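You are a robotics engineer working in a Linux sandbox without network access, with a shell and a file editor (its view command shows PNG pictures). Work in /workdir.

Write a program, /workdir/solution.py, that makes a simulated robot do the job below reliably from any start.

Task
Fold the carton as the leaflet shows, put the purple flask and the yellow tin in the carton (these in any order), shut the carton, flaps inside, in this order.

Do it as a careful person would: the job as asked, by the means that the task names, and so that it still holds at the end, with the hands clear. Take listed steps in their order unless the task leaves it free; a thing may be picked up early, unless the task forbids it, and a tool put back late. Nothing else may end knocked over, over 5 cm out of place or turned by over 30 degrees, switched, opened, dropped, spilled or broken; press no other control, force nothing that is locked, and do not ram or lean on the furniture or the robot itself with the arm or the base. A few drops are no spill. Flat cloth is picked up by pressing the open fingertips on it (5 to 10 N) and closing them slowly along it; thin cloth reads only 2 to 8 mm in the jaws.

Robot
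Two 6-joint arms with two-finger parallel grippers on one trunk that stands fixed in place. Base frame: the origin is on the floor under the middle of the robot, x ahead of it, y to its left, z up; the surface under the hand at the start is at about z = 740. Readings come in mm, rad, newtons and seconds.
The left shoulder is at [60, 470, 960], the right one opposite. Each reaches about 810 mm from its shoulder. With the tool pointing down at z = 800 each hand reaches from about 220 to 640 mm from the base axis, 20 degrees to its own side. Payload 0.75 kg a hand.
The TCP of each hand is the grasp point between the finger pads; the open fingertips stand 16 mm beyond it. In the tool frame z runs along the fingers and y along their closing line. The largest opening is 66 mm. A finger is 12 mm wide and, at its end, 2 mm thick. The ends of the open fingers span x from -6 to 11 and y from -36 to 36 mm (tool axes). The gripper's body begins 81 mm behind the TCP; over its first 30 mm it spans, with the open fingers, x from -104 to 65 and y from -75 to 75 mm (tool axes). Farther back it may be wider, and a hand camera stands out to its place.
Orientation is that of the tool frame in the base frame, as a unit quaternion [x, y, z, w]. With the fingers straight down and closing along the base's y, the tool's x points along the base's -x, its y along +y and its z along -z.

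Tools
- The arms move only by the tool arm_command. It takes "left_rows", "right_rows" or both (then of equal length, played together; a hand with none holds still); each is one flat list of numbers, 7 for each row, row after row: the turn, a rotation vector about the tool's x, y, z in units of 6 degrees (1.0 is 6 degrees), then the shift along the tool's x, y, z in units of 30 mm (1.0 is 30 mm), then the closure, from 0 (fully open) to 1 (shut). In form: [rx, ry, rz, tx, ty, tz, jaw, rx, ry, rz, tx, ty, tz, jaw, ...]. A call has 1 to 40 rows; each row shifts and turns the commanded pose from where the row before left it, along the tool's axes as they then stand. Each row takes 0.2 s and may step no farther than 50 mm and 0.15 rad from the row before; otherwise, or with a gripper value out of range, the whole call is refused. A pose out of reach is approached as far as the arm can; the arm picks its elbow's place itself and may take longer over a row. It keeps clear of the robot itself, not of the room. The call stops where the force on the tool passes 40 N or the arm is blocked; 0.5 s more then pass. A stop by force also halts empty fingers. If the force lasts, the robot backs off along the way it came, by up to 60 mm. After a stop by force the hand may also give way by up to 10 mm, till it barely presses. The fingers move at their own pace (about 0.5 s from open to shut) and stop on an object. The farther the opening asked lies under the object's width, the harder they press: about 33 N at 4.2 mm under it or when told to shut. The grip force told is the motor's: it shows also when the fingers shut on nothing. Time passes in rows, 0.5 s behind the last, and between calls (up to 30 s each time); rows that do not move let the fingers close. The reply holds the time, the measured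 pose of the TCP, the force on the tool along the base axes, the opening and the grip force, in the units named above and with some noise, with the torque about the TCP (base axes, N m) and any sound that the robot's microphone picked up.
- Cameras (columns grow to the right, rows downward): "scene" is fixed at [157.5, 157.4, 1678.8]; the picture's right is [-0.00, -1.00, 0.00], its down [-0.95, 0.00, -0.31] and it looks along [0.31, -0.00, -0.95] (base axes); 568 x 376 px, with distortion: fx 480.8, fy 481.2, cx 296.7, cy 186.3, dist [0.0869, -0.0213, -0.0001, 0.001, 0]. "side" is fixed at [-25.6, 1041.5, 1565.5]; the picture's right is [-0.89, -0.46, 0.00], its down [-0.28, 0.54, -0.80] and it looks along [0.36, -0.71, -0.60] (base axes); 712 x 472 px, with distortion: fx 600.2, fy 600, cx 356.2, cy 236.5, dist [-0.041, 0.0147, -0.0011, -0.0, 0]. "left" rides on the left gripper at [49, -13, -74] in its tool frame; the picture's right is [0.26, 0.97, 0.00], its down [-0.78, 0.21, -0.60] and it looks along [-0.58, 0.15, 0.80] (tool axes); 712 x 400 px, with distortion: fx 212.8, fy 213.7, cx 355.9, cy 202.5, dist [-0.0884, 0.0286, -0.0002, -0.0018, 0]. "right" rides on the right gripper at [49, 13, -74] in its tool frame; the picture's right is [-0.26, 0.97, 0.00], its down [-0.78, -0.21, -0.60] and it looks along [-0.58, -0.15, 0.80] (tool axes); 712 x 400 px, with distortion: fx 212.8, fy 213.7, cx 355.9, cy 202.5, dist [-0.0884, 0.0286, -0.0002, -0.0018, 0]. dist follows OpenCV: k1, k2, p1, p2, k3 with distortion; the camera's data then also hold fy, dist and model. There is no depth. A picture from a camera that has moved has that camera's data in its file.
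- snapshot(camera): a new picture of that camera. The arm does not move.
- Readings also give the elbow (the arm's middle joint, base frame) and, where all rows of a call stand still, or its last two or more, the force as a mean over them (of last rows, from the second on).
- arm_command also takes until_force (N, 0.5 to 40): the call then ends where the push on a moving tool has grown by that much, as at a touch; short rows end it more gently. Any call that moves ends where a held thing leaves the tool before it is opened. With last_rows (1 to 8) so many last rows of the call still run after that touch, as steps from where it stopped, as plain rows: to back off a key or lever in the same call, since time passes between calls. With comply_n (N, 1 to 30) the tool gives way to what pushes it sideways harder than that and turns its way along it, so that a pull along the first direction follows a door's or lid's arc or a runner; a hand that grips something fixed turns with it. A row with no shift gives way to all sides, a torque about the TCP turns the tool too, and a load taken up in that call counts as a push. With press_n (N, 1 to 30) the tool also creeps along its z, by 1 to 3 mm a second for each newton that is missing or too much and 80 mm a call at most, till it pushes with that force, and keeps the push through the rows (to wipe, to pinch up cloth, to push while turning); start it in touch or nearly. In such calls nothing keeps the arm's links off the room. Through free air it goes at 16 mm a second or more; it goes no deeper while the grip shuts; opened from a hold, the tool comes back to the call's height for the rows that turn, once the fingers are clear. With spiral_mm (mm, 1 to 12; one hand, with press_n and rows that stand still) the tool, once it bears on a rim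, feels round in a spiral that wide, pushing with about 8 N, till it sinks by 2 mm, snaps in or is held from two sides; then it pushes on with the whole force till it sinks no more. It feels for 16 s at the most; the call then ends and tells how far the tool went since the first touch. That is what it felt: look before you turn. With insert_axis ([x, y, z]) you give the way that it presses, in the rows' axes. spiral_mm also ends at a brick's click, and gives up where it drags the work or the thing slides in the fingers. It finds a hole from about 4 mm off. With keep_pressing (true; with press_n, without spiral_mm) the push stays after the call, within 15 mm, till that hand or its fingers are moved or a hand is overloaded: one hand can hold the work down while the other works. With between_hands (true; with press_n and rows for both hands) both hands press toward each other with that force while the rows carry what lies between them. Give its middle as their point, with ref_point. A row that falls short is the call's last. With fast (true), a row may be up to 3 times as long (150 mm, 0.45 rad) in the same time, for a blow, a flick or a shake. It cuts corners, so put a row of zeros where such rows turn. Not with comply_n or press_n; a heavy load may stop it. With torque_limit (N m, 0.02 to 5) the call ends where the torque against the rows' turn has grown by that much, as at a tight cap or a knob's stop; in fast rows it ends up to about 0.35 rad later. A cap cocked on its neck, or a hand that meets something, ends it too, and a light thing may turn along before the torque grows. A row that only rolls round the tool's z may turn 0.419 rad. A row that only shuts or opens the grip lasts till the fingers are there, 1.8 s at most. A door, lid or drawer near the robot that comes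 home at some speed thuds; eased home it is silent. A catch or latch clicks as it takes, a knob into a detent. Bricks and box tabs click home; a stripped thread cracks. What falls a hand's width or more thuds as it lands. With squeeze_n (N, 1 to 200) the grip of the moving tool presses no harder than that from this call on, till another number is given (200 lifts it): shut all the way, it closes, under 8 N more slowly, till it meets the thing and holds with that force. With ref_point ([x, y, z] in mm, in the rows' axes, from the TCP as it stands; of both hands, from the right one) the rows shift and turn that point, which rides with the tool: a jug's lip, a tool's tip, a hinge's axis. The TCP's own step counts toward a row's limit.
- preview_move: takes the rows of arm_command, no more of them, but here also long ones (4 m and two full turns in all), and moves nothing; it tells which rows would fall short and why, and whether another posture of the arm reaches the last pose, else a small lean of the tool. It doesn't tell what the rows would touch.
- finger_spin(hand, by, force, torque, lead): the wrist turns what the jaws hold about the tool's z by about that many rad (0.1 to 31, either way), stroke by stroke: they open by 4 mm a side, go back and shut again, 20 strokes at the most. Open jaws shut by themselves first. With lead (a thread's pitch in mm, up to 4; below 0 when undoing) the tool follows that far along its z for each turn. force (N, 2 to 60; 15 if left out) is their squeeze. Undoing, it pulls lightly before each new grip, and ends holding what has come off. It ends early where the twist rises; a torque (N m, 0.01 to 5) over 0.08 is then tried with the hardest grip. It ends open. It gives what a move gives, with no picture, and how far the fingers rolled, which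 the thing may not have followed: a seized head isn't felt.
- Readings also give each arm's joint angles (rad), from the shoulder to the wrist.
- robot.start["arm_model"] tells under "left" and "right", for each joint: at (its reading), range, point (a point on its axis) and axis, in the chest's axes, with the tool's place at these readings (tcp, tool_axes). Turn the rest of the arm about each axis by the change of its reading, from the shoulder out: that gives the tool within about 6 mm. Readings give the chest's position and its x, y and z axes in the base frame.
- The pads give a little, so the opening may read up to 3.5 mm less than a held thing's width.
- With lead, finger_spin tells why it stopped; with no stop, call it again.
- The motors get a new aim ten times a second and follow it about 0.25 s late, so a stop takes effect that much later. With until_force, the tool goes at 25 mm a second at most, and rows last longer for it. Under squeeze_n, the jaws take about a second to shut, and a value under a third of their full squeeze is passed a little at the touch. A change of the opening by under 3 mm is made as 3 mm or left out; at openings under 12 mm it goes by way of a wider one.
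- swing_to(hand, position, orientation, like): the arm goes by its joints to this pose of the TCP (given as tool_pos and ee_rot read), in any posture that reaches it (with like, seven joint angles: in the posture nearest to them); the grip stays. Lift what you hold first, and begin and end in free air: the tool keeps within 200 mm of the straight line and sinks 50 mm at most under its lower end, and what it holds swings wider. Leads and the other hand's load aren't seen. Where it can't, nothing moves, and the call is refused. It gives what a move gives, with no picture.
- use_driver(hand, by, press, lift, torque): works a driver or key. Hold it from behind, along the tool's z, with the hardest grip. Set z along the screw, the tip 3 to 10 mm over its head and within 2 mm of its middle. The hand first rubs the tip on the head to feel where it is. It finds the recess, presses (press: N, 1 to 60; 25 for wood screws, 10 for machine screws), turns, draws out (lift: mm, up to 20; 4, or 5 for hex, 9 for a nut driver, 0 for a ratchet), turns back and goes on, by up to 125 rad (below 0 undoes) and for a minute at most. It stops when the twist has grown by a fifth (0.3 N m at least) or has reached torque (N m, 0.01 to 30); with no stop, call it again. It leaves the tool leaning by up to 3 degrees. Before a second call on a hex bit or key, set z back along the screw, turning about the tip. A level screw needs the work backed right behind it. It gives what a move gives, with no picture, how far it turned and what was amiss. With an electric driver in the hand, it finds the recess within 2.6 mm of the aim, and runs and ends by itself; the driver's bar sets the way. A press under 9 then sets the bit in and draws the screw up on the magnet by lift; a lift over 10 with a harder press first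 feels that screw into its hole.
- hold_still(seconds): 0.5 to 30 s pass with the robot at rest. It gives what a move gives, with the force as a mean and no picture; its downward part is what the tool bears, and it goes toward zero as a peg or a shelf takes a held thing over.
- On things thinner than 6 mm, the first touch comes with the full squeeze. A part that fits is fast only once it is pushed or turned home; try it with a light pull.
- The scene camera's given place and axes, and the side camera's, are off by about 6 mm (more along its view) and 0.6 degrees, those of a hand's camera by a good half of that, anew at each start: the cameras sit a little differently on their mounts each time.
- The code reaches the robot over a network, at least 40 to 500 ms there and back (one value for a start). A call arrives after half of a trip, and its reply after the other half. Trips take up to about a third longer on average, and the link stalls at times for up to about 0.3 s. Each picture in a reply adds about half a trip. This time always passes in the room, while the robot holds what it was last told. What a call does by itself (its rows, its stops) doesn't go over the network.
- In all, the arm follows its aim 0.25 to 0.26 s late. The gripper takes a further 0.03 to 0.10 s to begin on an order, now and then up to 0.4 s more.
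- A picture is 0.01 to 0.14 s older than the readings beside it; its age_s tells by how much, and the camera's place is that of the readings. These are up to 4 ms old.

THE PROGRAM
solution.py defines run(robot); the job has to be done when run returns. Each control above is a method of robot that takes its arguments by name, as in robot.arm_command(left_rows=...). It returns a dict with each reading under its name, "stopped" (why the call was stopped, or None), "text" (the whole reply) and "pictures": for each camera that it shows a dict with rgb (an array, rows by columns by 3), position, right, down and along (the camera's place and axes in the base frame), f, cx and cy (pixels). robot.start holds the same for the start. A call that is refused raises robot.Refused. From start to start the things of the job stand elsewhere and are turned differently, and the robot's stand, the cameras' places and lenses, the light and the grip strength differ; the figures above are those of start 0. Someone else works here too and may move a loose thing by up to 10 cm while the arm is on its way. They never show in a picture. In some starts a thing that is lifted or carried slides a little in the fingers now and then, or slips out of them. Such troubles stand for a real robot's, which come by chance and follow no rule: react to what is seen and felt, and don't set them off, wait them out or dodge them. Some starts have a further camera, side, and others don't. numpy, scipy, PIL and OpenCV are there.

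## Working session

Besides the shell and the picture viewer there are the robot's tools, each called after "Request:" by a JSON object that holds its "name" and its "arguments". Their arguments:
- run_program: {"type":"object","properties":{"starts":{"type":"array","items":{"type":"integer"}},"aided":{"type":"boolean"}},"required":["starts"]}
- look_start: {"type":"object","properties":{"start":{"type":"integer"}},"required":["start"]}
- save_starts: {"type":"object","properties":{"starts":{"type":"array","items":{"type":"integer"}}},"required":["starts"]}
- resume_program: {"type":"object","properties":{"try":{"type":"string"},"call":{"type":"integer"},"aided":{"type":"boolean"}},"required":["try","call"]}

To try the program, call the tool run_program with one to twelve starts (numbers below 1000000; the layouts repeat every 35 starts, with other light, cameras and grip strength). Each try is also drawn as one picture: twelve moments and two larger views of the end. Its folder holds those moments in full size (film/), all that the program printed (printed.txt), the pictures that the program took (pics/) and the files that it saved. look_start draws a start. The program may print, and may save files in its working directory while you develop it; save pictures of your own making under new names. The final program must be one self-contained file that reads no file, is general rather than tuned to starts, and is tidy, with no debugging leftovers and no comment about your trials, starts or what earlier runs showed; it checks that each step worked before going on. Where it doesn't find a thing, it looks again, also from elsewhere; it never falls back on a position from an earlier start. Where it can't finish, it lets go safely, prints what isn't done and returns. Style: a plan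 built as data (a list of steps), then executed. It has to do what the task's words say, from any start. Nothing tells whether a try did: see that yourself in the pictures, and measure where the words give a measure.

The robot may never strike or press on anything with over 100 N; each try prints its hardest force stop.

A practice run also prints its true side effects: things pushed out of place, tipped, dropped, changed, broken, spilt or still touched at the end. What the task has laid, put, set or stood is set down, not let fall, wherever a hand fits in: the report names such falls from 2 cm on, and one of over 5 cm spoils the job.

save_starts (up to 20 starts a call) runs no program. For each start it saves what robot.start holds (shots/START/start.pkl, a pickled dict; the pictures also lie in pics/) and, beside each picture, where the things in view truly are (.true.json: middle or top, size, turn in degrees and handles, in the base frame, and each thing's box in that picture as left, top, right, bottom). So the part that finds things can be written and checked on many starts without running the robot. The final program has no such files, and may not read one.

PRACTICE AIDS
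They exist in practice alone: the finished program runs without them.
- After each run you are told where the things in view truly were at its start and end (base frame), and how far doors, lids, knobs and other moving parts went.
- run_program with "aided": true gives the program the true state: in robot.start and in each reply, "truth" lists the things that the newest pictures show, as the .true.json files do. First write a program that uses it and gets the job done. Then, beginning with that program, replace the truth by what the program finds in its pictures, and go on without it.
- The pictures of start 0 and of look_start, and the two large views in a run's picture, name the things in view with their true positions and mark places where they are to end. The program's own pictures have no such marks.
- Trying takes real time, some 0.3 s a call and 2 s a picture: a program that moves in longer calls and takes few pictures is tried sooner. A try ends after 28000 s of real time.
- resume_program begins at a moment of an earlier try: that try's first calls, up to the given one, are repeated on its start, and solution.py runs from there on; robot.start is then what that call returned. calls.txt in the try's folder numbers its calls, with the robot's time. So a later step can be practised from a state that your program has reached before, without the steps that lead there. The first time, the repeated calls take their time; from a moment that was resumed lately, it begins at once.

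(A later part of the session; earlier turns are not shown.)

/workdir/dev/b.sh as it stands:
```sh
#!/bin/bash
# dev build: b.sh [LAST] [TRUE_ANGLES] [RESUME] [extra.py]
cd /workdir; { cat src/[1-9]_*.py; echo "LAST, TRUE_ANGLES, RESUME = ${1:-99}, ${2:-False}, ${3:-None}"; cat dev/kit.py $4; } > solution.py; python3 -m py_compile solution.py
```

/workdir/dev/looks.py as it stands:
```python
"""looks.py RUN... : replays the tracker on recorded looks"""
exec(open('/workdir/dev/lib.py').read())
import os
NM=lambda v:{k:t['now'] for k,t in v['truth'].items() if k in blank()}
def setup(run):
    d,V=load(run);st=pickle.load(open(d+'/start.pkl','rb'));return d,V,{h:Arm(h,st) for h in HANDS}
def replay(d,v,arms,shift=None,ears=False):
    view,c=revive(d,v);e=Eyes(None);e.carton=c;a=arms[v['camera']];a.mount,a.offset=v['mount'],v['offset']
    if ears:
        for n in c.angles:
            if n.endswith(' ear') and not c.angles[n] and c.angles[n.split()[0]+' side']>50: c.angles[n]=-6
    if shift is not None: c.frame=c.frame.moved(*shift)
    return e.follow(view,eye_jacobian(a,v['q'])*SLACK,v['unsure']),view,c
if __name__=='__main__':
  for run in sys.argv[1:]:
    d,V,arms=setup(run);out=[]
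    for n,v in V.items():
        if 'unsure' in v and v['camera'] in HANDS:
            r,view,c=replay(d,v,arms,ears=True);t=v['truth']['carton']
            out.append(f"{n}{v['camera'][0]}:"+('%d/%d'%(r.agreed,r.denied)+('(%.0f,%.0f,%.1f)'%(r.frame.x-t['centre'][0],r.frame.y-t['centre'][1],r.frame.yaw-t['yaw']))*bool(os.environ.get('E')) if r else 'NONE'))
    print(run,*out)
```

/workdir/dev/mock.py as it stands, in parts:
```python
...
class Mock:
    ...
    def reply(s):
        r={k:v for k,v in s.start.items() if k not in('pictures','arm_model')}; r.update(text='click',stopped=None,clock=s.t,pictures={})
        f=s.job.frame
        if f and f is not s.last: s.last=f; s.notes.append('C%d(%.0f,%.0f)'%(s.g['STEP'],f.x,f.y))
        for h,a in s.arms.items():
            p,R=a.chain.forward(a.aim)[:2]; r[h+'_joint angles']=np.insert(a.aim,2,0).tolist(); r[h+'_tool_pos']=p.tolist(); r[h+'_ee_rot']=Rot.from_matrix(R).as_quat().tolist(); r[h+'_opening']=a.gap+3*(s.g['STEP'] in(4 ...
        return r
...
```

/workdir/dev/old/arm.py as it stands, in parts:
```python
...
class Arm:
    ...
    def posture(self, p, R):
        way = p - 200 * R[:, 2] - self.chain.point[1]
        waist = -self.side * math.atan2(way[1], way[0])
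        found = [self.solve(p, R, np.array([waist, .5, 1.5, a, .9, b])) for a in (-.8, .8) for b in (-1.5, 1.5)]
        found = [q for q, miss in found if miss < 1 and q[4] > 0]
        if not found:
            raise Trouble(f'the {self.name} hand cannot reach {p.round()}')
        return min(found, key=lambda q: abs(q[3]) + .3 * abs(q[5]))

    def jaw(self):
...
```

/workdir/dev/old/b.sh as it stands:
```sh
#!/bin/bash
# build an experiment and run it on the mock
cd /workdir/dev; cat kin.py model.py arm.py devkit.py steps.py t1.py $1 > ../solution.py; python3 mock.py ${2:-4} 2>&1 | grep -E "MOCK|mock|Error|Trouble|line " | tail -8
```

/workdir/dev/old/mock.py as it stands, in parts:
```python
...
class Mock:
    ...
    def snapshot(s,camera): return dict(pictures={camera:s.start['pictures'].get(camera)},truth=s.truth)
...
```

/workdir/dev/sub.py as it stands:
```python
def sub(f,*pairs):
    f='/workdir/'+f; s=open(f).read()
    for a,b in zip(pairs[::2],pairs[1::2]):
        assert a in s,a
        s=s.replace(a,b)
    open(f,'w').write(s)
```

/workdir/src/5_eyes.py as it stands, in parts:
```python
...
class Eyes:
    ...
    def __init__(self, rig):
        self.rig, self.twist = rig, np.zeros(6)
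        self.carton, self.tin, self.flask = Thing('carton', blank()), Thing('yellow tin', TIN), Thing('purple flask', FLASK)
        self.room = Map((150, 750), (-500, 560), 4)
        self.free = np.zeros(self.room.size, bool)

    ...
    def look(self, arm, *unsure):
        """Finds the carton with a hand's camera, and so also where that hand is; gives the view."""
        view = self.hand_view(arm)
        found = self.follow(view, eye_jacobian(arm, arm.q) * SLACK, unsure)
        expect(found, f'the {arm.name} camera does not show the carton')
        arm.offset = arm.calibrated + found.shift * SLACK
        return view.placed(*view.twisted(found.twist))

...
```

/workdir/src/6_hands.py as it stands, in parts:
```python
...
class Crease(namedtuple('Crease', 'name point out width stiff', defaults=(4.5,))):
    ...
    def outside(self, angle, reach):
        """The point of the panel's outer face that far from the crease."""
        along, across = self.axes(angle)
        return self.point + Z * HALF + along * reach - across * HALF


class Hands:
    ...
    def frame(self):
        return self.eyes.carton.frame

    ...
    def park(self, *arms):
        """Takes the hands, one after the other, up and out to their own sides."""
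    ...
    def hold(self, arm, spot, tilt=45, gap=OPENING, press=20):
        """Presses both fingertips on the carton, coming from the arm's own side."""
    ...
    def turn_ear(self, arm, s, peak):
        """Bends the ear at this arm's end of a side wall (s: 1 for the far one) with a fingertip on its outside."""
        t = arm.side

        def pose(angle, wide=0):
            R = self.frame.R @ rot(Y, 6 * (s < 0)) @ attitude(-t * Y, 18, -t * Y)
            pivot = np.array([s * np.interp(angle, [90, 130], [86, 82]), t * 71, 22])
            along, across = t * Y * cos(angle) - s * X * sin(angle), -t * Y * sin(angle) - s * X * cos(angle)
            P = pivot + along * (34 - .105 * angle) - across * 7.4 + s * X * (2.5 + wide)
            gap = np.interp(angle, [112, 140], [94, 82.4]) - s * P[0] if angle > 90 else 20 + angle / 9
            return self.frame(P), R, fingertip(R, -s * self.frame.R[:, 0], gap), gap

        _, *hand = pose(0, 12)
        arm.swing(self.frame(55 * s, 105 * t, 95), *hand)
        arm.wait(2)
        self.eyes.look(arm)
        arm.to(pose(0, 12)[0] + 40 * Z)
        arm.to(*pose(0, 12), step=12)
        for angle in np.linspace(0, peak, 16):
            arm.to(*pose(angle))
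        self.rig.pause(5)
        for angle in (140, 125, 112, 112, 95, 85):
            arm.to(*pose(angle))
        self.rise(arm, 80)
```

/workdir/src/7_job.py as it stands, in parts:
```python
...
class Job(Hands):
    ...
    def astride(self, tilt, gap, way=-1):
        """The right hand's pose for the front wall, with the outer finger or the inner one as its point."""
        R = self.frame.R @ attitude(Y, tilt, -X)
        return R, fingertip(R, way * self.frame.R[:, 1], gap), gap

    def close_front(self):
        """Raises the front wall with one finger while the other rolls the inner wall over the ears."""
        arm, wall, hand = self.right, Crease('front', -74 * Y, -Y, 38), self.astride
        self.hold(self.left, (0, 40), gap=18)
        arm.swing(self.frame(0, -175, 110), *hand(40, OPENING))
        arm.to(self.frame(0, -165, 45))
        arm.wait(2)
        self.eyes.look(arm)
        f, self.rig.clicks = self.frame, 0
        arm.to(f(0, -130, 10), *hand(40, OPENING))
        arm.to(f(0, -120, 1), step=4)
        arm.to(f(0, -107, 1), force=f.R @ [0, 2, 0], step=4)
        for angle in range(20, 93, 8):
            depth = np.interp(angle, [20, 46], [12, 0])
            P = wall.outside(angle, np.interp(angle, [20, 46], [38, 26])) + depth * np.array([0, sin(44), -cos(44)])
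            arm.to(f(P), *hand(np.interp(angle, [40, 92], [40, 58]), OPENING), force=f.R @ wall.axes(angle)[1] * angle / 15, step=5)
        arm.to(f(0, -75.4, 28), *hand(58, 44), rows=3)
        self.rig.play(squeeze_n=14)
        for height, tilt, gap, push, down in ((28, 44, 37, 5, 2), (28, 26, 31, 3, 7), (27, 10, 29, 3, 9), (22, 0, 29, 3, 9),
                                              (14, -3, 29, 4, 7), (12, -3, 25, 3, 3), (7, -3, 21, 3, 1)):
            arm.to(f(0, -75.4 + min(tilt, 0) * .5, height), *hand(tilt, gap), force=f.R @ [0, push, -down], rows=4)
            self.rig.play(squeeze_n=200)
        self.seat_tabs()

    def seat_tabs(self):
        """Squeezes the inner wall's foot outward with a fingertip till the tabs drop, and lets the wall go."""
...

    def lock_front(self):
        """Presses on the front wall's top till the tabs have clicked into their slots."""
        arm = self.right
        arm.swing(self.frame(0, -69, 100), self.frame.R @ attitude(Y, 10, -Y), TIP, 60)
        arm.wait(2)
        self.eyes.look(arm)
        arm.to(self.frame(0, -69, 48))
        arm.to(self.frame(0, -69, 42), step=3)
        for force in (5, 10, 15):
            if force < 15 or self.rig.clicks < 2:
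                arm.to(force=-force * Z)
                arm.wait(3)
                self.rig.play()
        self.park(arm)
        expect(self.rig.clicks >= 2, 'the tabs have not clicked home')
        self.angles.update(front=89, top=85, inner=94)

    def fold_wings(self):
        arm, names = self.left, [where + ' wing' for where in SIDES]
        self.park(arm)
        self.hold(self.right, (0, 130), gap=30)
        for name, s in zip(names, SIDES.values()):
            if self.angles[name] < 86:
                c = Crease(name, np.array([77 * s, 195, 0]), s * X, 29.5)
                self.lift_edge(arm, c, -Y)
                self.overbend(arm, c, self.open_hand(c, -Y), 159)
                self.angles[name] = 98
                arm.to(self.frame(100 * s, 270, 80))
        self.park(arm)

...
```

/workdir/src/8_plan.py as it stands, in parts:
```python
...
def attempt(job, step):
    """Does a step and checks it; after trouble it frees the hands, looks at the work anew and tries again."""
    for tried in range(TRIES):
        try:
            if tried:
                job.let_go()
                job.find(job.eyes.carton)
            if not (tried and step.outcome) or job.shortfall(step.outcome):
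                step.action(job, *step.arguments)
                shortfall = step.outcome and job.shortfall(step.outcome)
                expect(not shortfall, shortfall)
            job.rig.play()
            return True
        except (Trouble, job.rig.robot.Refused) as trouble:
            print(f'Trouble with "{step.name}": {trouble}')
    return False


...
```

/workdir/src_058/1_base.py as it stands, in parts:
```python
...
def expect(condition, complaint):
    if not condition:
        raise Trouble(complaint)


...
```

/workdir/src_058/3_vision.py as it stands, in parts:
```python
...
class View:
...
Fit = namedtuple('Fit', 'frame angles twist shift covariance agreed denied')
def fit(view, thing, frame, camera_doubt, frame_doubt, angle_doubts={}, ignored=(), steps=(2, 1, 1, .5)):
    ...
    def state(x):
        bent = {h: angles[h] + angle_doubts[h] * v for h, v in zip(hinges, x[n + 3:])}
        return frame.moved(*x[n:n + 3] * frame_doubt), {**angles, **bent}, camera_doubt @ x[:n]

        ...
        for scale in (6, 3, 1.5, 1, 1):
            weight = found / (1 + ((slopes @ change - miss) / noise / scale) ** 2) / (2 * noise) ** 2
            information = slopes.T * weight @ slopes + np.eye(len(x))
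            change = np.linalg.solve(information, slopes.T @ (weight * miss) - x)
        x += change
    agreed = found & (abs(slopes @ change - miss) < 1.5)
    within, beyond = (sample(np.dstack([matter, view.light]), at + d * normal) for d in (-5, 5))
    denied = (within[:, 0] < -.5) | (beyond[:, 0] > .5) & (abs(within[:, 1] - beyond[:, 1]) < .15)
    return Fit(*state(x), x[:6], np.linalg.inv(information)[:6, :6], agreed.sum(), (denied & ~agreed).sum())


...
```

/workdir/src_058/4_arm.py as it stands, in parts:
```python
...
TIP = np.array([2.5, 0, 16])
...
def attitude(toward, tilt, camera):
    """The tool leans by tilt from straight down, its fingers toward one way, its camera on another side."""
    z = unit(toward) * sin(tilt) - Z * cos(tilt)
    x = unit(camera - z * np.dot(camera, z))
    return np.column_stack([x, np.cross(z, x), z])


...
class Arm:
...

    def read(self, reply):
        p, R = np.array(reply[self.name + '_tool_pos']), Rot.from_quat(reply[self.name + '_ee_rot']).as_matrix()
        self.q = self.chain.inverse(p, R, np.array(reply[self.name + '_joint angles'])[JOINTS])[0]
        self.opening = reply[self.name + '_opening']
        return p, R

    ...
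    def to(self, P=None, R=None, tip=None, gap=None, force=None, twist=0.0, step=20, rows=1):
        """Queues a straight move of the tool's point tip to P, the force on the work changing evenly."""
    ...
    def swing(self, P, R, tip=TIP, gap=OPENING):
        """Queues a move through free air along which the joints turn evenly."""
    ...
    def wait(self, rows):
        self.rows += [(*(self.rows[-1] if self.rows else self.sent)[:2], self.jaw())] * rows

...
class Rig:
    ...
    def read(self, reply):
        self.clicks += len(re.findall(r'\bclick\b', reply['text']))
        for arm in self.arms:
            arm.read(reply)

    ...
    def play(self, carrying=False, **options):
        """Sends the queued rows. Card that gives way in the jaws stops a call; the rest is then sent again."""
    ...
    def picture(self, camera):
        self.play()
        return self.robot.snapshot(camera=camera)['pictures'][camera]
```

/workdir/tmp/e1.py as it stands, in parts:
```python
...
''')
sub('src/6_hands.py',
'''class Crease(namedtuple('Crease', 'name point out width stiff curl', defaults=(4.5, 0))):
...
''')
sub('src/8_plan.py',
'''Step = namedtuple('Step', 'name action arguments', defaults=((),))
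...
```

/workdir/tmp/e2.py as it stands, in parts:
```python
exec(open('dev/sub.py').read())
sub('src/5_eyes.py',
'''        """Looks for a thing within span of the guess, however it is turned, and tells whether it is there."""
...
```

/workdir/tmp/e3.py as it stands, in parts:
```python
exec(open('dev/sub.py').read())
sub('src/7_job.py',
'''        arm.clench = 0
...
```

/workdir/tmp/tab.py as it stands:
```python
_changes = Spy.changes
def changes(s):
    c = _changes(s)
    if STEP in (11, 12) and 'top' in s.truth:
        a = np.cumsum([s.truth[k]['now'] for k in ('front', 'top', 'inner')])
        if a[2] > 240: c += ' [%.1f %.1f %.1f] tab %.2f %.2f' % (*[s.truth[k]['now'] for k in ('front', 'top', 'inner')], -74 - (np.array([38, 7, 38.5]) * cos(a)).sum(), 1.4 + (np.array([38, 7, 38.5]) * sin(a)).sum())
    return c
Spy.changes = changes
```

```bash
cd /workdir; python3 - <<'E'
exec(open('dev/sub.py').read())
sub('src/6_hands.py', '''        """Bends the ear at this arm's end of a side wall (s: 1 for the far one) with a fingertip on its outside."""
        t = arm.side

        def pose(angle, wide=0):''','''        """Bends the ear at this arm's end of a side wall (s: 1 for the far one); the other finger backs that wall."""
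        t = arm.side

        def pose(angle, wide=0, backed=False):''',
'''            gap = np.interp(angle, [112, 140], [94, 82.4]) - s * P[0] if angle > 90 else 20 + angle / 9
''','''            gap = np.interp(angle, [112, 140], [94, 82.4]) - s * P[0] if angle > 90 else 20 + angle / 9
            gap = 81.5 - s * P[0] if backed else gap
''','''        for angle in (140, 125, 112, 112, 95, 85):
            arm.to(*pose(angle))
''','''        for angle in (140, 128, 116, 105, 95, 85, 75):
            arm.to(*pose(angle, backed=True), rows=2)
''')
E
dev/b.sh 11 False "('059',7)" tmp/tab.py
```

```text
(no output)
```

Request:
{"name": "resume_program", "arguments": {"try": "059_start9", "call": 129, "aided": true}}

```text
start 9: the program ran to its end; ended at 666 s after 85 calls; force stops 0; side effects: none; picture: runs/068_start9/film.png
truly, at the start (base frame, mm): carton middle [447.0, 53.0, 741.0], turned -3.0 degrees; purple flask middle [513.0, -157.0, 753.0], turned 30.0 degrees; carton inside top [447.0, 55.0, 743.0], turned -3.0 degrees; yellow tin middle [638.0, 87.0, 753.0], turned -114.0 degrees; purple t-shirt middle [484.0, 659.0, 758.0], its own corners (two of the hem, then the upper outer ends) [[267.0, 773.0, 742.0], [317.0, 477.0, 742.0], [582.0, 414.0, 743.0], [599.0, 803.0, 748.0]], the middle of its top edge [651.0, 667.0, 747.0], 34% lying open; large gear middle [325.0, -315.0, 752.0], turned 90.0 degrees; carton left front ear middle [342.0, -35.0, 741.0], turned to 0.0 degrees (shut 90.0, open 0.0); carton inner wall middle [439.0, -84.0, 741.0], turned to 0.0 degrees (shut 90.0, open 0.0); carton wall top middle [440.0, -62.0, 741.0], turned to 0.0 degrees (shut 90.0, open 0.0); carton front wall middle [442.0,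 -40.0, 741.0], turned to -0.0 degrees (shut 90.0, open 0.0); battery cell middle [450.0, -322.0, 752.0], turned -90.0 degrees; blue gear middle [325.0, -395.0, 750.0], turned 90.0 degrees; orange roller middle [422.0, -390.0, 755.0], turned 180.0 degrees; carton left side middle [347.0, 59.0, 741.0], turned to 0.0 degrees (shut 90.0, open 0.0); carton right front ear middle [542.0, -47.0, 741.0], turned to 0.0 degrees (shut 90.0, open 0.0); orange roller middle [476.0, -390.0, 755.0], turned 0.0 degrees
truly, at the end (base frame, mm): carton middle [343.0, 12.0, 741.0], turned 1.0 degrees; purple flask middle [538.0, -164.0, 753.0], turned 0.0 degrees; carton inside top [343.0, 14.0, 743.0], turned 1.0 degrees; yellow tin middle [638.0, 87.0, 753.0], turned -114.0 degrees; brass pinion middle [325.0, -460.0, 750.0], turned 90.0 degrees; blue gear middle [325.0, -395.0, 750.0], turned 90.0 degrees; orange roller middle [422.0, -390.0, 755.0], turned 180.0 degrees; orange roller middle [476.0, -390.0, 755.0], turned 0.0 degrees; large gear middle [325.0, -315.0, 752.0], turned 90.0 degrees; speed knob middle [325.0, -625.0, 750.0], turned 90.0 degrees; turntable base middle [489.0, -545.0, 764.0], turned -90.0 degrees; battery cell middle [450.0, -322.0, 752.0], turned -90.0 degrees; carton lid flap middle [339.0, 277.0, 742.0], turned to 0.3 degrees (shut 90.0, open 0.0); orange roller middle [534.0, -390.0, 755.0], turned 180.0 degrees; parts board middle [505.0, -350.0, 743.0], turned -90.0 degrees; purple t-shirt middle [484.0, 659.0, 758.0], its own corners (two of the hem, then the upper outer ends) [[267.0, 773.0, 742.0], [317.0, 477.0, 742.0], [582.0, 414.0, 743.0], [599.0, 803.0, 748.0]], the middle of its top edge [651.0, 667.0, 747.0], 34% lying open
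truly, parts that move: carton left front ear turns from 90 (shut) to 0 (open) degrees: 0 at the start, -5.9 to 155 on the way, 89.5 at the end; carton inner wall turns from 90 (shut) to 0 (open) degrees: 0 at the start, -1.2 to 102.5 on the way, 97.5 at the end; carton wall top turns from 90 (shut) to 0 (open) degrees: 0 at the start, -0.1 to 108.6 on the way, 81.3 at the end; carton front wall turns from 90 (shut) to 0 (open) degrees: -0 at the start, -0.1 to 91 on the way, 89.3 at the end; carton left side turns from 90 (shut) to 0 (open) degrees: 0 at the start, 0 to 92.7 on the way, 88.2 at the end; carton right front ear turns from 90 (shut) to 0 (open) degrees: 0 at the start, -4.8 to 147.8 on the way, 89.5 at the end; carton lid flap turns from 90 (shut) to 0 (open) degrees: 0.2 at the start, 0.2 to 0.3 on the way, 0.3 at the end; carton right side turns from 90 (shut) to 0 (open) degrees: 82.4 at the start, 82.4 to 90.8 on the way, 88.2 at the end
ok to 12
END carton=343,12,741,1,0 pflask=538,-164,753,0,0 ytin=638,87,753,-114,0 nfear=90 inner=98 top=81 front=89 nside=88 ffear=90 nbear=88 fbear=89 fside=88 [89.3 81.3 97.5] tab -66.28 2.06
```

```bash
cd /workdir; for s in 068; do dev/S $s 7 11 | grep -E "STEP|held|measure|side=|>>" | cut -c1-200; W=200 dev/S $s 11 13 | sed -n 6,40p; done
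```

```text
129 0s STEP 7 turn in the back ears
130 373s   r(0 -3 49) e(0 2 -1) F(-1 -2 2) o54.0/54  carton=389,54,741,0,0 pflask=538,-164,753,0,0 ytin=638,87,753,-114,0 nfear=-6 nside=83 ffear=-5 nbear=-6 fbear=-5 fsi
134 386s   l(72 63 21) e(3 5 -1) F(0 -3 -1) o11.4/13  carton=388,52,741,0,0 fbear=150 fside=86 
135 392s   held fbear=152
136 398s   l(-56 107 94) e(-1 2 -1) F(-0 0 1) o20.7/20  fbear=89 fside=83 
138 405s   l(-70 59 19) e(-0 1 -3) F(-1 1 4) o12.9/13  nside=92 nbear=152 
139 410s   held nbear=155
141 428s   l(-1 71 133) e(-1 -0 -2) F(-3 4 6) o65.7/66  nside=83 nbear=89 
142 428s   measure far back ear 88.5 true 89
142 428s   measure near back ear 90.0 true 89
143 431s STEP 8 turn in the front ears
148 450s   r(73 -62 22) e(3 -3 -0) F(1 4 -2) o12.6/13  ffear=147 fside=85 
149 456s   held carton=386,52,741,0,0
150 462s   r(-55 -105 94) e(0 0 -1) F(1 2 -2) o19.8/20  ffear=86 fside=83 
152 468s   r(-70 -59 21) e(0 -1 -1) F(2 4 -3) o13.8/13  nfear=149 nside=91 
153 474s   held nfear=155 nside=93
156 493s   r(1 -71 136) e(1 -0 1) F(0 1 -1) o66.0/66  nfear=90 nside=83 
157 493s   measure far front ear 87.0 true 86
157 493s   measure near front ear 93.0 true 90
158 498s STEP 9 slide the carton to where its front is in reach
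165 526s STEP 10 bend the inner wall
180 572s   held top=109
184 588s   measure top 61.5 true 62
185 592s STEP 11 raise the front wall and roll it over the ears
190 611s   r(-0 -75 27) e(-0 0 -1) F(0 4 -1) o54.6/44  carton=344,12,741,1,0 top=58 front=87 ffear=91 
191 613s   r(-2 -74 27) e(-2 1 -1) F(2 6 -2) o36.6/37  nfear=95 top=65 front=89 ffear=96 
192 614s   r(-2 -75 26) e(-2 1 -2) F(-0 1 -4) o31.2/31  nfear=100 inner=6 top=86 front=91 nside=88 ffear=100 fside=88 
193 616s   r(-1 -75 27) e(-1 -0 0) F(2 4 -11) o30.9/29  nfear=96 inner=15 top=95 nside=91 ffear=96 fside=91 
194 618s   r(-0 -74 22) e(-0 2 0) F(0 3 -10) o28.5/29  nfear=94 inner=32 top=99 ffear=94 
195 619s   r(0 -74 16) e(0 3 2) F(1 3 -9) o29.1/29  inner=43 
196 620s   r(0 -74 15) e(0 3 3) F(1 3 -8) o25.8/25  inner=49 
197 622s   r(1 -73 14) e(1 4 7) F(3 5 -10) o22.8/21  nfear=92 inner=54 ffear=92 [90.7 98.4 53.9] tab -49.15 3.99 
198 624s   r(0 -53 13) e(0 13 7) F(0 -6 -8) o21.9/17  nfear=91 inner=62 top=94 ffear=90 [90.1 93.6 62.0] tab -51.10 3.86 
199 626s   r(0 -53 13) e(0 13 7) F(1 -4 -10) o21.6/14  inner=66 top=90 nside=89 fside=89 [90.6 90.1 66.3] tab -51.56 3.87 
200 627s   r(0 -53 13) e(0 12 7) F(2 -3 -11) o21.3/11  inner=69 top=88 [90.7 88.5 68.7] tab -52.05 3.82 
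201 629s   r(0 -54 13) e(0 12 7) F(2 -3 -11) o21.0/8  inner=71 [90.7 87.1 70.8] tab -52.49 3.82 
202 631s   r(0 -57 13) e(0 9 7) F(3 -1 -13) o17.7/11  nfear=93 inner=88 top=76 ffear=93 [90.8 76.5 87.8] tab -56.74 3.73 
203 633s   r(0 -60 14) e(0 6 8) F(1 -2 -9) o15.9/14  nfear=90 inner=95 top=74 front=89 nside=88 ffear=89 [89.0 74.1 95.3] tab -60.22 3.72 
204 635s   r(-0 -65 4) e(-0 0 -2) F(1 -1 -5) o17.4/17  inner=102 top=78 [89.6 78.2 102.3] tab -67.49 2.38 
205 637s   r(-0 -65 4) e(-0 1 -2) F(1 -1 -5) o14.7/14   [89.5 78.6 101.9] tab -67.48 2.34 
206 639s   r(-0 -65 4) e(-0 0 -2) F(1 -0 -6) o12.9/11  front=91 [90.6 78.2 102.3] tab -67.47 2.26 
207 641s   r(-0 -65 4) e(-0 0 -2) F(1 -0 -5) o12.3/8   [90.7 78.1 102.5] tab -67.54 2.27 
208 643s   r(-0 -65 4) e(-0 0 -2) F(1 -0 -5) o12.9/11   [90.6 78.5 102.0] tab -67.47 2.23 
209 644s    ! arm_command heard: click, click
209 644s   r(0 -65 5) e(0 1 -1) F(1 -1 -5) o14.4/14  inner=99 top=81 [89.5 81.4 99.2] tab -67.49 2.01 
211 661s   r(1 -59 137) e(1 1 2) F(1 2 -3) o66.0/66  inner=98 [89.3 81.3 97.5] tab -66.28 2.06 
212 661s   look right (338.1 9.3 1.0) err(-4.9 -2.7 0.0) 63/0 tw(0.1 0.0 0.1)
212 661s   measure front 90.0 true 89
213 666s     [89.3 81.3 97.5] tab -66.28 2.06 
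213 666s   >> ok to 12
213 666s     [89.3 81.3 97.5] tab -66.28 2.06 
214 666s   >> END carton=343,12,741,1,0 pflask=538,-164,753,0,0 ytin=638,87,753,-114,0 nfear=90 inner=98 top=81 front=89 nside=88 ffear=90 nbear=88 fbear=89 fside=88 [89.3 81.3 97.5] tab -66.28 2.06
```

```bash
cd /workdir; W=200 dev/S 059_start1 13 15 | head -20; python3 dev/v.py 059_start1:208 059_start1:208c 059_start0:213 2>&1 | tail -3; cat dev/v.py
```

```text
205 745s STEP 13 make room for the lid
206 745s   look scene (300.1 40.2 1.5) err(1.1 2.2 0.5) 404/0 tw(0.0 0.0 0.0)
206 745s   spot scene carton (300.1 40.2 1.5) err(1.1 2.2 0.5)
206 745s   spot scene yellow tin (523.0 -129.5 0.0) err(4.0 7.5 0.0)
206 745s   spot scene purple flask (547.0 275.5 179.0) err(-4.2 6.5 0.0)
206 745s STEP 14 slide the carton to where its lid is in reach
207 751s   l(-1 201 49) e(-1 1 -1) F(-1 2 2) o11.9/12   
208 751s   look left (300.1 40.2 1.5) err(1.1 2.2 0.5) None
208 751s   >> Trouble with "slide the carton to where its lid is in reach": the left camera does not show the carton
211 756s   l(-1 200 49) e(0 -0 0) F(-0 1 -0) o22.0/22   
213 761s   look scene (300.1 40.2 1.5) err(1.1 2.2 0.5) 404/0 tw(0.0 0.0 0.0)
213 761s   spot scene carton (300.1 40.2 1.5) err(1.1 2.2 0.5)
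214 767s   l(-1 199 50) e(-1 -1 -0) F(0 2 1) o12.2/12   
215 767s   look left (300.1 40.2 1.5) err(1.1 2.2 0.5) None
215 767s   >> Trouble with "slide the carton to where its lid is in reach": the left camera does not show the carton
218 772s   l(-0 199 50) e(0 0 -0) F(-1 2 3) o23.2/22   
220 777s   look scene (300.1 40.2 1.5) err(1.1 2.2 0.5) 405/0 tw(0.0 0.0 0.0)
220 777s   spot scene carton (300.1 40.2 1.5) err(1.1 2.2 0.5)
221 783s   l(-1 200 48) e(-1 0 -2) F(-2 4 6) o12.2/12   
222 783s   look left (300.1 40.2 1.5) err(1.1 2.2 0.5) None
    v=V[int(a.rstrip('crf'))];view,c=revive(d,v,True)
      ~^^^^^^^^^^^^^^^^^^^^^^
KeyError: 213
"""v.py RUN:n[c|r|f] ... : overlays (c classes, r raw, f refitted with silhouette points)"""
import sys;ARGS=sys.argv[1:];sys.argv=sys.argv[:1];exec(open('/workdir/dev/looks.py').read())
ims=[]
for a in ARGS:
    if ':' in a: run,a=a.split(':');d,V,arms=setup(run)
    v=V[int(a.rstrip('crf'))];view,c=revive(d,v,True)
    if a.endswith('f'):
        view,c=revive(d,v);A=arms[v['camera']];A.mount,A.offset=v['mount'],v['offset']
        for n in c.angles:
            if n.endswith(' ear') and not c.angles[n] and c.angles[n.split()[0]+' side']>50: c.angles[n]=-6
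        r=fit(view,c,c.frame,eye_jacobian(A,v['q'])*SLACK,np.array([5,5,2]),{n:3 for n,x in c.angles.items() if x and n not in v['unsure']},v['unsure'],(3,2,1,1,.5))
        print(a,r.agreed,r.denied,{k:(round(x),round(NM(v).get(k,999))) for k,x in r.angles.items() if x});im=overlay(view,c,r.frame,r.angles,r.twist)
    else: im=cv2.imread(v['file']) if a.endswith('r') else overlay(view,c,c.frame,im=classes(view) if a.endswith('c') else None)
    ims.append(label(im,run+' '+a))
sheet(ims,'/workdir/tmp/s.png',2,712)
```

```bash
cd /workdir; python3 dev/v.py 059_start1:208 208c 208f 2>&1 | tail -3; grep -h -A3 "STEP 14" runs/059_start{0,3,4}/log.txt | grep look; grep -h "look left\|look right" runs/059_start{0,1,3,4}/log.txt | awk '{print $(NF-3)}' | sort -t/ -n | head -20 | tr '\n' ' '
```

```text
208f 64 40 {'front': (89, 90), 'top': (85, 80), 'inner': (94, 98), 'far side': (84, 88), 'far front ear': (93, 90), 'far back ear': (90, 88), 'near side': (84, 88), 'near front ear': (90, 90), 'near back ear': (94, 92)}
212 736s   look left (286.9 57.9 1.4) err(4.9 -4.1 0.4) 34/10 tw(-1.1 0.6 -0.8)
201 648s   look left (299.3 -55.0 -0.1) err(0.3 -4.0 -0.1) 55/8 tw(-0.5 0.1 -0.2)
202 612s   look right (364.1 -39.6 0.4) err(2.1 -6.6 -0.6) 104/0 tw(-0.3 -0.5 -1.2)
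err(1.1 err(1.1 err(1.1 err(1.1 34/10 38/0 41/6 43/0 44/0 45/0 45/2 47/0 47/3 49/0 50/1 51/0 52/0 52/0 52/0 52/1 
```

View /workdir/tmp/s.png

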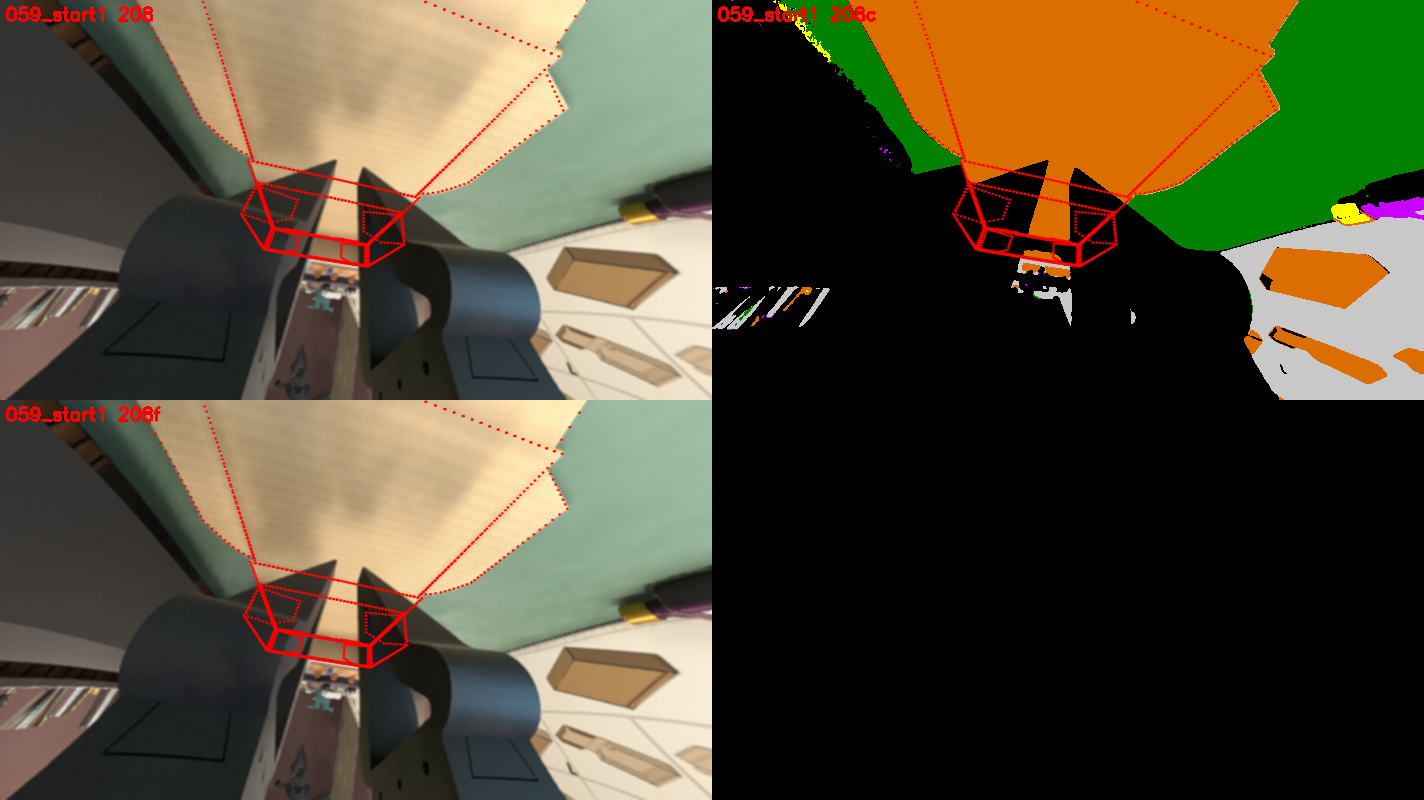

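```bash
cd /workdir; python3 - <<'E'
exec(open('dev/sub.py').read())
sub('src/3_vision.py', "    return Fit(*state(x), x[:6], np.linalg.inv(information)[:6, :6], agreed.sum(), (denied & ~agreed).sum())",
"    denied = len(np.unique(at[denied & ~agreed] // 5, axis=0))\n    return Fit(*state(x), x[:6], np.linalg.inv(information)[:6, :6], agreed.sum(), denied)")
sub('src/4_arm.py', '''    def read(self, reply):
        self.clicks += len(re.findall(r'\\bclick\\b', reply['text']))
        for arm in self.arms:
''','''    def listen(self, reply):
        self.clicks += len(re.findall(r'\\bclick\\b', reply['text']))
        return reply

    def read(self, reply):
        self.listen(reply)
        for arm in self.arms:
''', "return self.robot.snapshot(camera=camera)['pictures'][camera]", "return self.listen(self.robot.snapshot(camera=camera))['pictures'][camera]")
sub('src/5_eyes.py', '''        expect(found, f'the {arm.name} camera does not show the carton')
''','''        if not found:
            expect(self.confirmed, f'the {arm.name} camera does not show the carton')
            return view
''', '''        """Finds the carton with a hand's camera, and so also where that hand is; gives the view."""''',
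'''        """Finds the carton with a hand's camera, and so also where that hand is; gives the view.

        A view that shows too little of it is passed over only where other cameras have confirmed its place.
        """''', "self.rig, self.twist = rig, np.zeros(6)", "self.rig, self.twist, self.confirmed = rig, np.zeros(6), False")
sub('src/8_plan.py', '''        try:
            if tried:
''','''        try:
            job.eyes.confirmed = tried > 1
            if tried:
''')
sub('src/7_job.py', "(14, -3, 29, 4, 7), (12, -3, 25, 3, 3), (7, -3, 21, 3, 1)):", "(14, -3, 29, 4, 7), (6, -3, 29, 4, 5), (6, -3, 20, 3, 1)):")
s=open('src/7_job.py').read()
a=s.index("    def lock_front(self):"); b=s.index("    def fold_wings(self):")
new='''    def press_front(self):
        arm = self.right
        arm.swing(self.frame(0, -69, 100), self.frame.R @ attitude(Y, 10, -Y), TIP, 60)
        arm.wait(2)
        self.eyes.look(arm)
        arm.to(self.frame(0, -69, 48))
        arm.to(self.frame(0, -69, 42), step=3)
        for force in (5, 10):
            arm.to(force=-force * Z)
            arm.wait(3)
        self.park(arm)
        self.rig.play()

    def lock_front(self):
        """Presses the tabs home into their slots; unless they have clicked, they are seated once more."""
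        self.press_front()
        if self.rig.clicks < 2:
            self.hold(self.left, (0, 40), gap=18)
            self.right.swing(self.frame(0, -81, 100), *self.astride(-3, 34))
            self.right.wait(2)
            self.eyes.look(self.right)
            self.right.to(self.frame(0, -81, 6), step=10)
            self.right.to(self.frame(0, -77, 6), *self.astride(-3, 20), rows=4)
            self.seat_tabs()
            self.press_front()
        expect(self.rig.clicks >= 2, 'the tabs have not clicked home')

'''
open('src/7_job.py','w').write(s[:a]+new+s[b:])
E
python3 dev/v.py 059_start1:208f; python3 dev/looks.py 059_start0 059_start1 059_start3 2>&1 | tail -20; dev/b.sh; timeout 500 python3 dev/mock.py 0 2>&1 | tail -5
```

```text
208f 64 9 {'front': (89, 90), 'top': (85, 80), 'inner': (94, 98), 'far side': (84, 88), 'far front ear': (93, 90), 'far back ear': (90, 88), 'near side': (84, 88), 'near front ear': (90, 90), 'near back ear': (94, 92)}
059_start0 60l:109/0 62r:147/0 68l:94/0 70r:130/0 75r:130/0 77l:127/0 84l:119/0 90l:44/0 93l:82/2 95r:81/1 100r:142/0 102l:119/0 111l:117/0 117l:86/0 120r:117/0 122l:103/0 126l:79/1 132l:151/0 135l:77/0 137r:81/0 141r:68/0 146l:88/0 149l:66/0 151r:117/0 156l:73/1 158r:58/0 163r:61/0 170r:52/0 172l:52/1 178r:78/0 181l:38/0 183r:213/7 203r:71/0 206r:182/6 212l:34/8 214r:41/6 219r:111/0 221l:84/0 228l:85/0 233l:54/0 241l:53/0 247l:88/0 250r:98/0 252l:53/0 260l:54/0 266l:83/0 269r:104/1 271l:55/6 279l:72/0 283r:167/1 290r:161/1 308r:160/2 315r:155/2 318r:250/0 327r:108/0 336r:142/0
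059_start1 60l:127/0 62r:125/0 67l:116/0 69r:139/1 74l:109/0 76r:115/2 81r:145/0 83l:148/0 90l:142/0 96l:75/0 99l:94/0 101r:113/0 106r:56/0 108l:120/0 117l:116/0 123l:93/0 126r:102/0 128l:98/0 132l:86/0 137l:151/0 140l:80/0 142r:69/0 146r:50/1 151r:164/0 154l:77/0 156r:92/1 161r:66/0 169r:57/0 171l:69/0 177r:43/0 180l:47/0 182r:121/3 199r:45/0 202r:201/2 208l:64/9 215l:64/8 222l:63/7 229l:63/9
059_start3 67l:78/0 69r:133/0 74l:83/0 76r:101/0 83r:97/0 89r:112/0 92l:65/0 94r:121/0 99l:91/2 101r:72/0 108r:69/0 114r:123/0 117r:109/0 119l:99/0 123l:77/1 128r:122/0 131l:62/0 133r:89/0 137r:80/0 142r:181/0 145l:63/0 147r:110/4 152r:68/0 159r:56/0 161l:61/0 167r:77/0 170l:45/2 172r:146/3 192r:68/1 195r:206/1 201l:55/3 203r:55/0 208r:111/1 210l:84/0 217l:86/0 222l:57/0 229l:51/0 235l:198/0 238r:99/0 240l:52/0 248l:55/0 254l:81/0 257r:81/0 259l:80/3 267l:68/0 271r:165/1 278r:192/1 282r:167/2 289r:194/1 292r:232/0 301r:90/0 310r:143/0
0 1003s C1(420,178) yR18(538,-92) C3(310,176) C5(370,80) C9(370,-4) yR12(343,23) pL42(570,152) pL18(400,-4) | 6:platform l=12 15:hands=10 20:hands=14
```

Request:
{"name": "run_program", "arguments": {"starts": [1,2,5,6,7,8,9,10,11,12,13,14], "aided": true}}

```text
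start 1: the program ran to its end; ended at 1399 s after 408 calls; force stops 0; side effects: none; picture: runs/069_start1/film.png
truly, at the start (base frame, mm): carton middle [316.0, 5.0, 741.0], turned -34.0 degrees; purple flask middle [518.0, -2.0, 753.0], turned -115.0 degrees; carton inside top [317.0, 6.0, 743.0], turned -34.0 degrees; yellow tin middle [519.0, -137.0, 753.0], turned -158.0 degrees; carton lid middle [416.0, 156.0, 741.0], turned to 0.0 degrees (shut 90.0, open 0.0); carton back wall middle [367.0, 82.0, 741.0], turned to -0.0 degrees (shut 90.0, open 0.0); carton left lid wing middle [342.0, 208.0, 741.0], turned to 0.0 degrees (shut 90.0, open 0.0); carton right lid wing middle [494.0, 107.0, 741.0], turned to 0.0 degrees (shut 90.0, open 0.0); carton lid flap middle [463.0, 225.0, 741.0], turned to 0.0 degrees (shut 90.0, open 0.0); carton left back ear middle [284.0, 138.0, 741.0], turned to 0.0 degrees (shut 90.0, open 0.0); carton right back ear middle [450.0, 26.0, 741.0], turned to 0.0 degrees (shut 90.0, open 0.0); carton left side middle [232.0, 61.0, 741.0], turned to 0.0 degrees (shut 90.0, open 0.0); carton right side middle [399.0, -51.0, 741.0], turned to 0.0 degrees (shut 90.0, open 0.0); carton right front ear middle [347.0, -129.0, 741.0], turned to 0.0 degrees (shut 90.0, open 0.0); carton front wall middle [264.0, -73.0, 741.0], turned to -0.0 degrees (shut 90.0, open 0.0); carton wall top middle [251.0, -91.0, 741.0], turned to 0.0 degrees (shut 90.0, open 0.0)
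truly, at the end (base frame, mm): carton middle [358.0, -29.0, 741.0], turned 2.0 degrees; purple flask middle [387.0, -33.0, 756.0], turned 178.0 degrees; carton inside top [358.0, -27.0, 743.0], turned 2.0 degrees; yellow tin middle [320.0, -7.0, 756.0], turned -160.0 degrees; orange roller middle [322.0, -390.0, 755.0], turned -180.0 degrees; turntable base middle [389.0, -545.0, 764.0], turned -90.0 degrees; orange roller middle [376.0, -390.0, 755.0], turned 0.0 degrees; brass pinion middle [225.0, -460.0, 750.0], turned 90.0 degrees; orange roller middle [434.0, -390.0, 755.0], turned -180.0 degrees; blue gear middle [225.0, -395.0, 750.0], turned 90.0 degrees; battery cell middle [351.0, -322.0, 752.0], turned -90.0 degrees; parts board middle [405.0, -350.0, 743.0], turned -90.0 degrees; speed knob middle [225.0, -625.0, 750.0], turned 90.0 degrees; orange roller middle [490.0, -390.0, 755.0], turned -180.0 degrees; purple t-shirt middle [384.0, 659.0, 758.0], its own corners (two of the hem, then the upper outer ends) [[167.0, 774.0, 742.0], [217.0, 477.0, 742.0], [482.0, 414.0, 743.0], [499.0, 803.0, 748.0]], the middle of its top edge [551.0, 667.0, 747.0], 34% lying open; large gear middle [225.0, -315.0, 752.0], turned 90.0 degrees
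truly, parts that move: carton lid turns from 90 (shut) to 0 (open) degrees: 0 at the start, -0.4 to 93.2 on the way, 93.2 at the end; carton back wall turns from 90 (shut) to 0 (open) degrees: -0 at the start, -0.5 to 90.7 on the way, 86.7 at the end; carton left lid wing turns from 90 (shut) to 0 (open) degrees: 0 at the start, 0 to 165.4 on the way, 96.6 at the end; carton right lid wing turns from 90 (shut) to 0 (open) degrees: 0 at the start, 0 to 172 on the way, 100.8 at the end; carton lid flap turns from 90 (shut) to 0 (open) degrees: 0 at the start, 0 to 94.8 on the way, 85.9 at the end; carton left back ear turns from 90 (shut) to 0 (open) degrees: 0 at the start, -11.3 to 149.9 on the way, 89.2 at the end; carton right back ear turns from 90 (shut) to 0 (open) degrees: 0 at the start, -20.3 to 155.5 on the way, 89.3 at the end; carton left side turns from 90 (shut) to 0 (open) degrees: 0 at the start, 0 to 139.6 on the way, 88.9 at the end
Trouble with "fold the lid's wings": the edge of the near wing does not come up
ok to 21
END carton=358,-29,741,2,0 pflask=387,-33,756,178,0 ytin=320,-7,756,-160,0 lid=93 back=87 nwing=97 fwing=101 flap=86 nbear=89 fbear=89 nside=89 fside=89 ffear=90 front=89 top=84 nfear=90 inner=95

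start 2: the program ran to its end; ended at 1203 s after 350 calls; force stops 0; side effects: none; picture: runs/069_start2/film.png
truly, at the start (base frame, mm): carton middle [273.0, -9.0, 741.0], turned -6.0 degrees; purple flask middle [495.0, 59.0, 753.0], turned 24.0 degrees; carton inside top [273.0, -7.0, 743.0], turned -6.0 degrees; yellow tin middle [454.0, -102.0, 753.0], turned -42.0 degrees; carton right back ear middle [382.0, 74.0, 741.0], turned to 0.0 degrees (shut 90.0, open 0.0); carton back wall middle [282.0, 84.0, 741.0], turned to -0.0 degrees (shut 90.0, open 0.0); carton right lid wing middle [382.0, 165.0, 741.0], turned to 0.0 degrees (shut 90.0, open 0.0); carton lid middle [291.0, 172.0, 741.0], turned to 0.0 degrees (shut 90.0, open 0.0); carton right side middle [373.0, -18.0, 741.0], turned to 0.0 degrees (shut 90.0, open 0.0); carton inner wall middle [260.0, -146.0, 741.0], turned to 0.0 degrees (shut 90.0, open 0.0); carton wall top middle [262.0, -124.0, 741.0], turned to 0.0 degrees (shut 90.0, open 0.0); carton right front ear middle [364.0, -112.0, 741.0], turned to 0.0 degrees (shut 90.0, open 0.0); carton front wall middle [264.0, -101.0, 741.0], turned to -0.0 degrees (shut 90.0, open 0.0); carton lid flap middle [299.0, 255.0, 741.0], turned to 0.0 degrees (shut 90.0, open 0.0); carton left back ear middle [182.0, 93.0, 741.0], turned to 0.0 degrees (shut 90.0, open 0.0); carton left lid wing middle [200.0, 183.0, 741.0], turned to 0.0 degrees (shut 90.0, open 0.0)
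truly, at the end (base frame, mm): carton middle [359.0, -38.0, 741.0], turned 0.0 degrees; purple flask middle [392.0, -24.0, 756.0], turned 0.0 degrees; carton inside top [359.0, -36.0, 743.0], turned 0.0 degrees; yellow tin middle [324.0, -13.0, 756.0], turned -44.0 degrees; orange roller middle [322.0, -390.0, 755.0], turned -180.0 degrees; orange roller middle [376.0, -390.0, 755.0], turned 0.0 degrees; turntable base middle [389.0, -545.0, 764.0], turned -90.0 degrees; brass pinion middle [225.0, -460.0, 750.0], turned 90.0 degrees; orange roller middle [434.0, -390.0, 755.0], turned -180.0 degrees; blue gear middle [225.0, -395.0, 750.0], turned 90.0 degrees; battery cell middle [351.0, -322.0, 752.0], turned -90.0 degrees; parts board middle [405.0, -350.0, 743.0], turned -90.0 degrees; orange roller middle [490.0, -390.0, 755.0], turned -180.0 degrees; purple t-shirt middle [384.0, 659.0, 758.0], its own corners (two of the hem, then the upper outer ends) [[167.0, 774.0, 742.0], [217.0, 477.0, 742.0], [482.0, 414.0, 743.0], [499.0, 803.0, 748.0]], the middle of its top edge [551.0, 667.0, 747.0], 34% lying open; large gear middle [225.0, -315.0, 752.0], turned 90.0 degrees; speed knob middle [225.0, -625.0, 750.0], turned 90.0 degrees
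truly, parts that move: carton right back ear turns from 90 (shut) to 0 (open) degrees: 0 at the start, -20 to 153.4 on the way, 89.4 at the end; carton back wall turns from 90 (shut) to 0 (open) degrees: -0 at the start, -0.5 to 90.7 on the way, 86.7 at the end; carton right lid wing turns from 90 (shut) to 0 (open) degrees: 0 at the start, 0 to 172 on the way, 100.9 at the end; carton lid turns from 90 (shut) to 0 (open) degrees: 0 at the start, -0.5 to 93.2 on the way, 93.2 at the end; carton right side turns from 90 (shut) to 0 (open) degrees: 0 at the start, 0 to 143.2 on the way, 88.9 at the end; carton inner wall turns from 90 (shut) to 0 (open) degrees: 0 at the start, -1.1 to 108.3 on the way, 96.9 at the end; carton wall top turns from 90 (shut) to 0 (open) degrees: 0 at the start, -0.1 to 107.4 on the way, 82.1 at the end; carton right front ear turns from 90 (shut) to 0 (open) degrees: 0 at the start, -20 to 147.7 on the way, 89.5 at the end
Trouble with "bend the inner wall": the left camera does not show the carton
Trouble with "raise the front wall and roll it over the ears": the left camera does not show the carton
ok to 21
END carton=359,-38,741,0,0 pflask=392,-24,756,0,0 ytin=324,-13,756,-44,0 fbear=89 back=87 fwing=101 lid=93 fside=89 inner=97 top=82 ffear=90 front=89 flap=86 nbear=89 nwing=98 nside=89 nfear=90

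start 5: the program ran to its end; ended at 1123 s after 335 calls; force stops 1, the hardest at 40 N; side effects: none; picture: runs/069_start5/film.png
truly, at the start (base frame, mm): carton middle [318.0, -2.0, 741.0], turned -12.0 degrees; purple flask middle [543.0, 77.0, 753.0], turned -21.0 degrees; carton inside top [318.0, -1.0, 743.0], turned -12.0 degrees; yellow tin middle [474.0, -191.0, 753.0], turned 83.0 degrees; purple t-shirt middle [434.0, 659.0, 758.0], its own corners (two of the hem, then the upper outer ends) [[217.0, 773.0, 742.0], [267.0, 477.0, 742.0], [532.0, 414.0, 743.0], [549.0, 803.0, 748.0]], the middle of its top edge [601.0, 667.0, 747.0], 34% lying open; battery cell middle [400.0, -322.0, 752.0], turned -90.0 degrees; battery cell middle [510.0, -322.0, 752.0], turned -90.0 degrees; parts board middle [455.0, -350.0, 743.0], turned -90.0 degrees; orange roller middle [426.0, -390.0, 755.0], turned 0.0 degrees; orange roller middle [372.0, -390.0, 755.0], turned 180.0 degrees; large gear middle [275.0, -315.0, 752.0], turned 90.0 degrees; orange roller middle [484.0, -390.0, 755.0], turned 180.0 degrees; carton right front ear middle [396.0, -115.0, 741.0], turned to 0.0 degrees (shut 90.0, open 0.0); carton inner wall middle [289.0, -137.0, 741.0], turned to 0.0 degrees (shut 90.0, open 0.0); orange roller middle [540.0, -390.0, 755.0], turned 180.0 degrees; carton wall top middle [294.0, -115.0, 741.0], turned to 0.0 degrees (shut 90.0, open 0.0)
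truly, at the end (base frame, mm): carton middle [351.0, -25.0, 741.0], turned -3.0 degrees; purple flask middle [384.0, -18.0, 756.0], turned -1.0 degrees; carton inside top [351.0, -24.0, 743.0], turned -3.0 degrees; yellow tin middle [323.0, 0.0, 756.0], turned 78.0 degrees; brass pinion middle [275.0, -460.0, 750.0], turned 90.0 degrees; orange roller middle [372.0, -390.0, 755.0], turned 180.0 degrees; blue gear middle [275.0, -395.0, 750.0], turned 90.0 degrees; orange roller middle [426.0, -390.0, 755.0], turned 0.0 degrees; turntable base middle [439.0, -545.0, 764.0], turned -90.0 degrees; battery cell middle [400.0, -322.0, 752.0], turned -90.0 degrees; orange roller middle [484.0, -390.0, 755.0], turned 180.0 degrees; large gear middle [275.0, -315.0, 752.0], turned 90.0 degrees; speed knob middle [275.0, -625.0, 750.0], turned 90.0 degrees; parts board middle [455.0, -350.0, 743.0], turned -90.0 degrees; purple t-shirt middle [434.0, 659.0, 758.0], its own corners (two of the hem, then the upper outer ends) [[217.0, 773.0, 742.0], [267.0, 477.0, 742.0], [532.0, 414.0, 743.0], [549.0, 803.0, 748.0]], the middle of its top edge [601.0, 667.0, 747.0], 34% lying open; orange roller middle [540.0, -390.0, 755.0], turned 180.0 degrees
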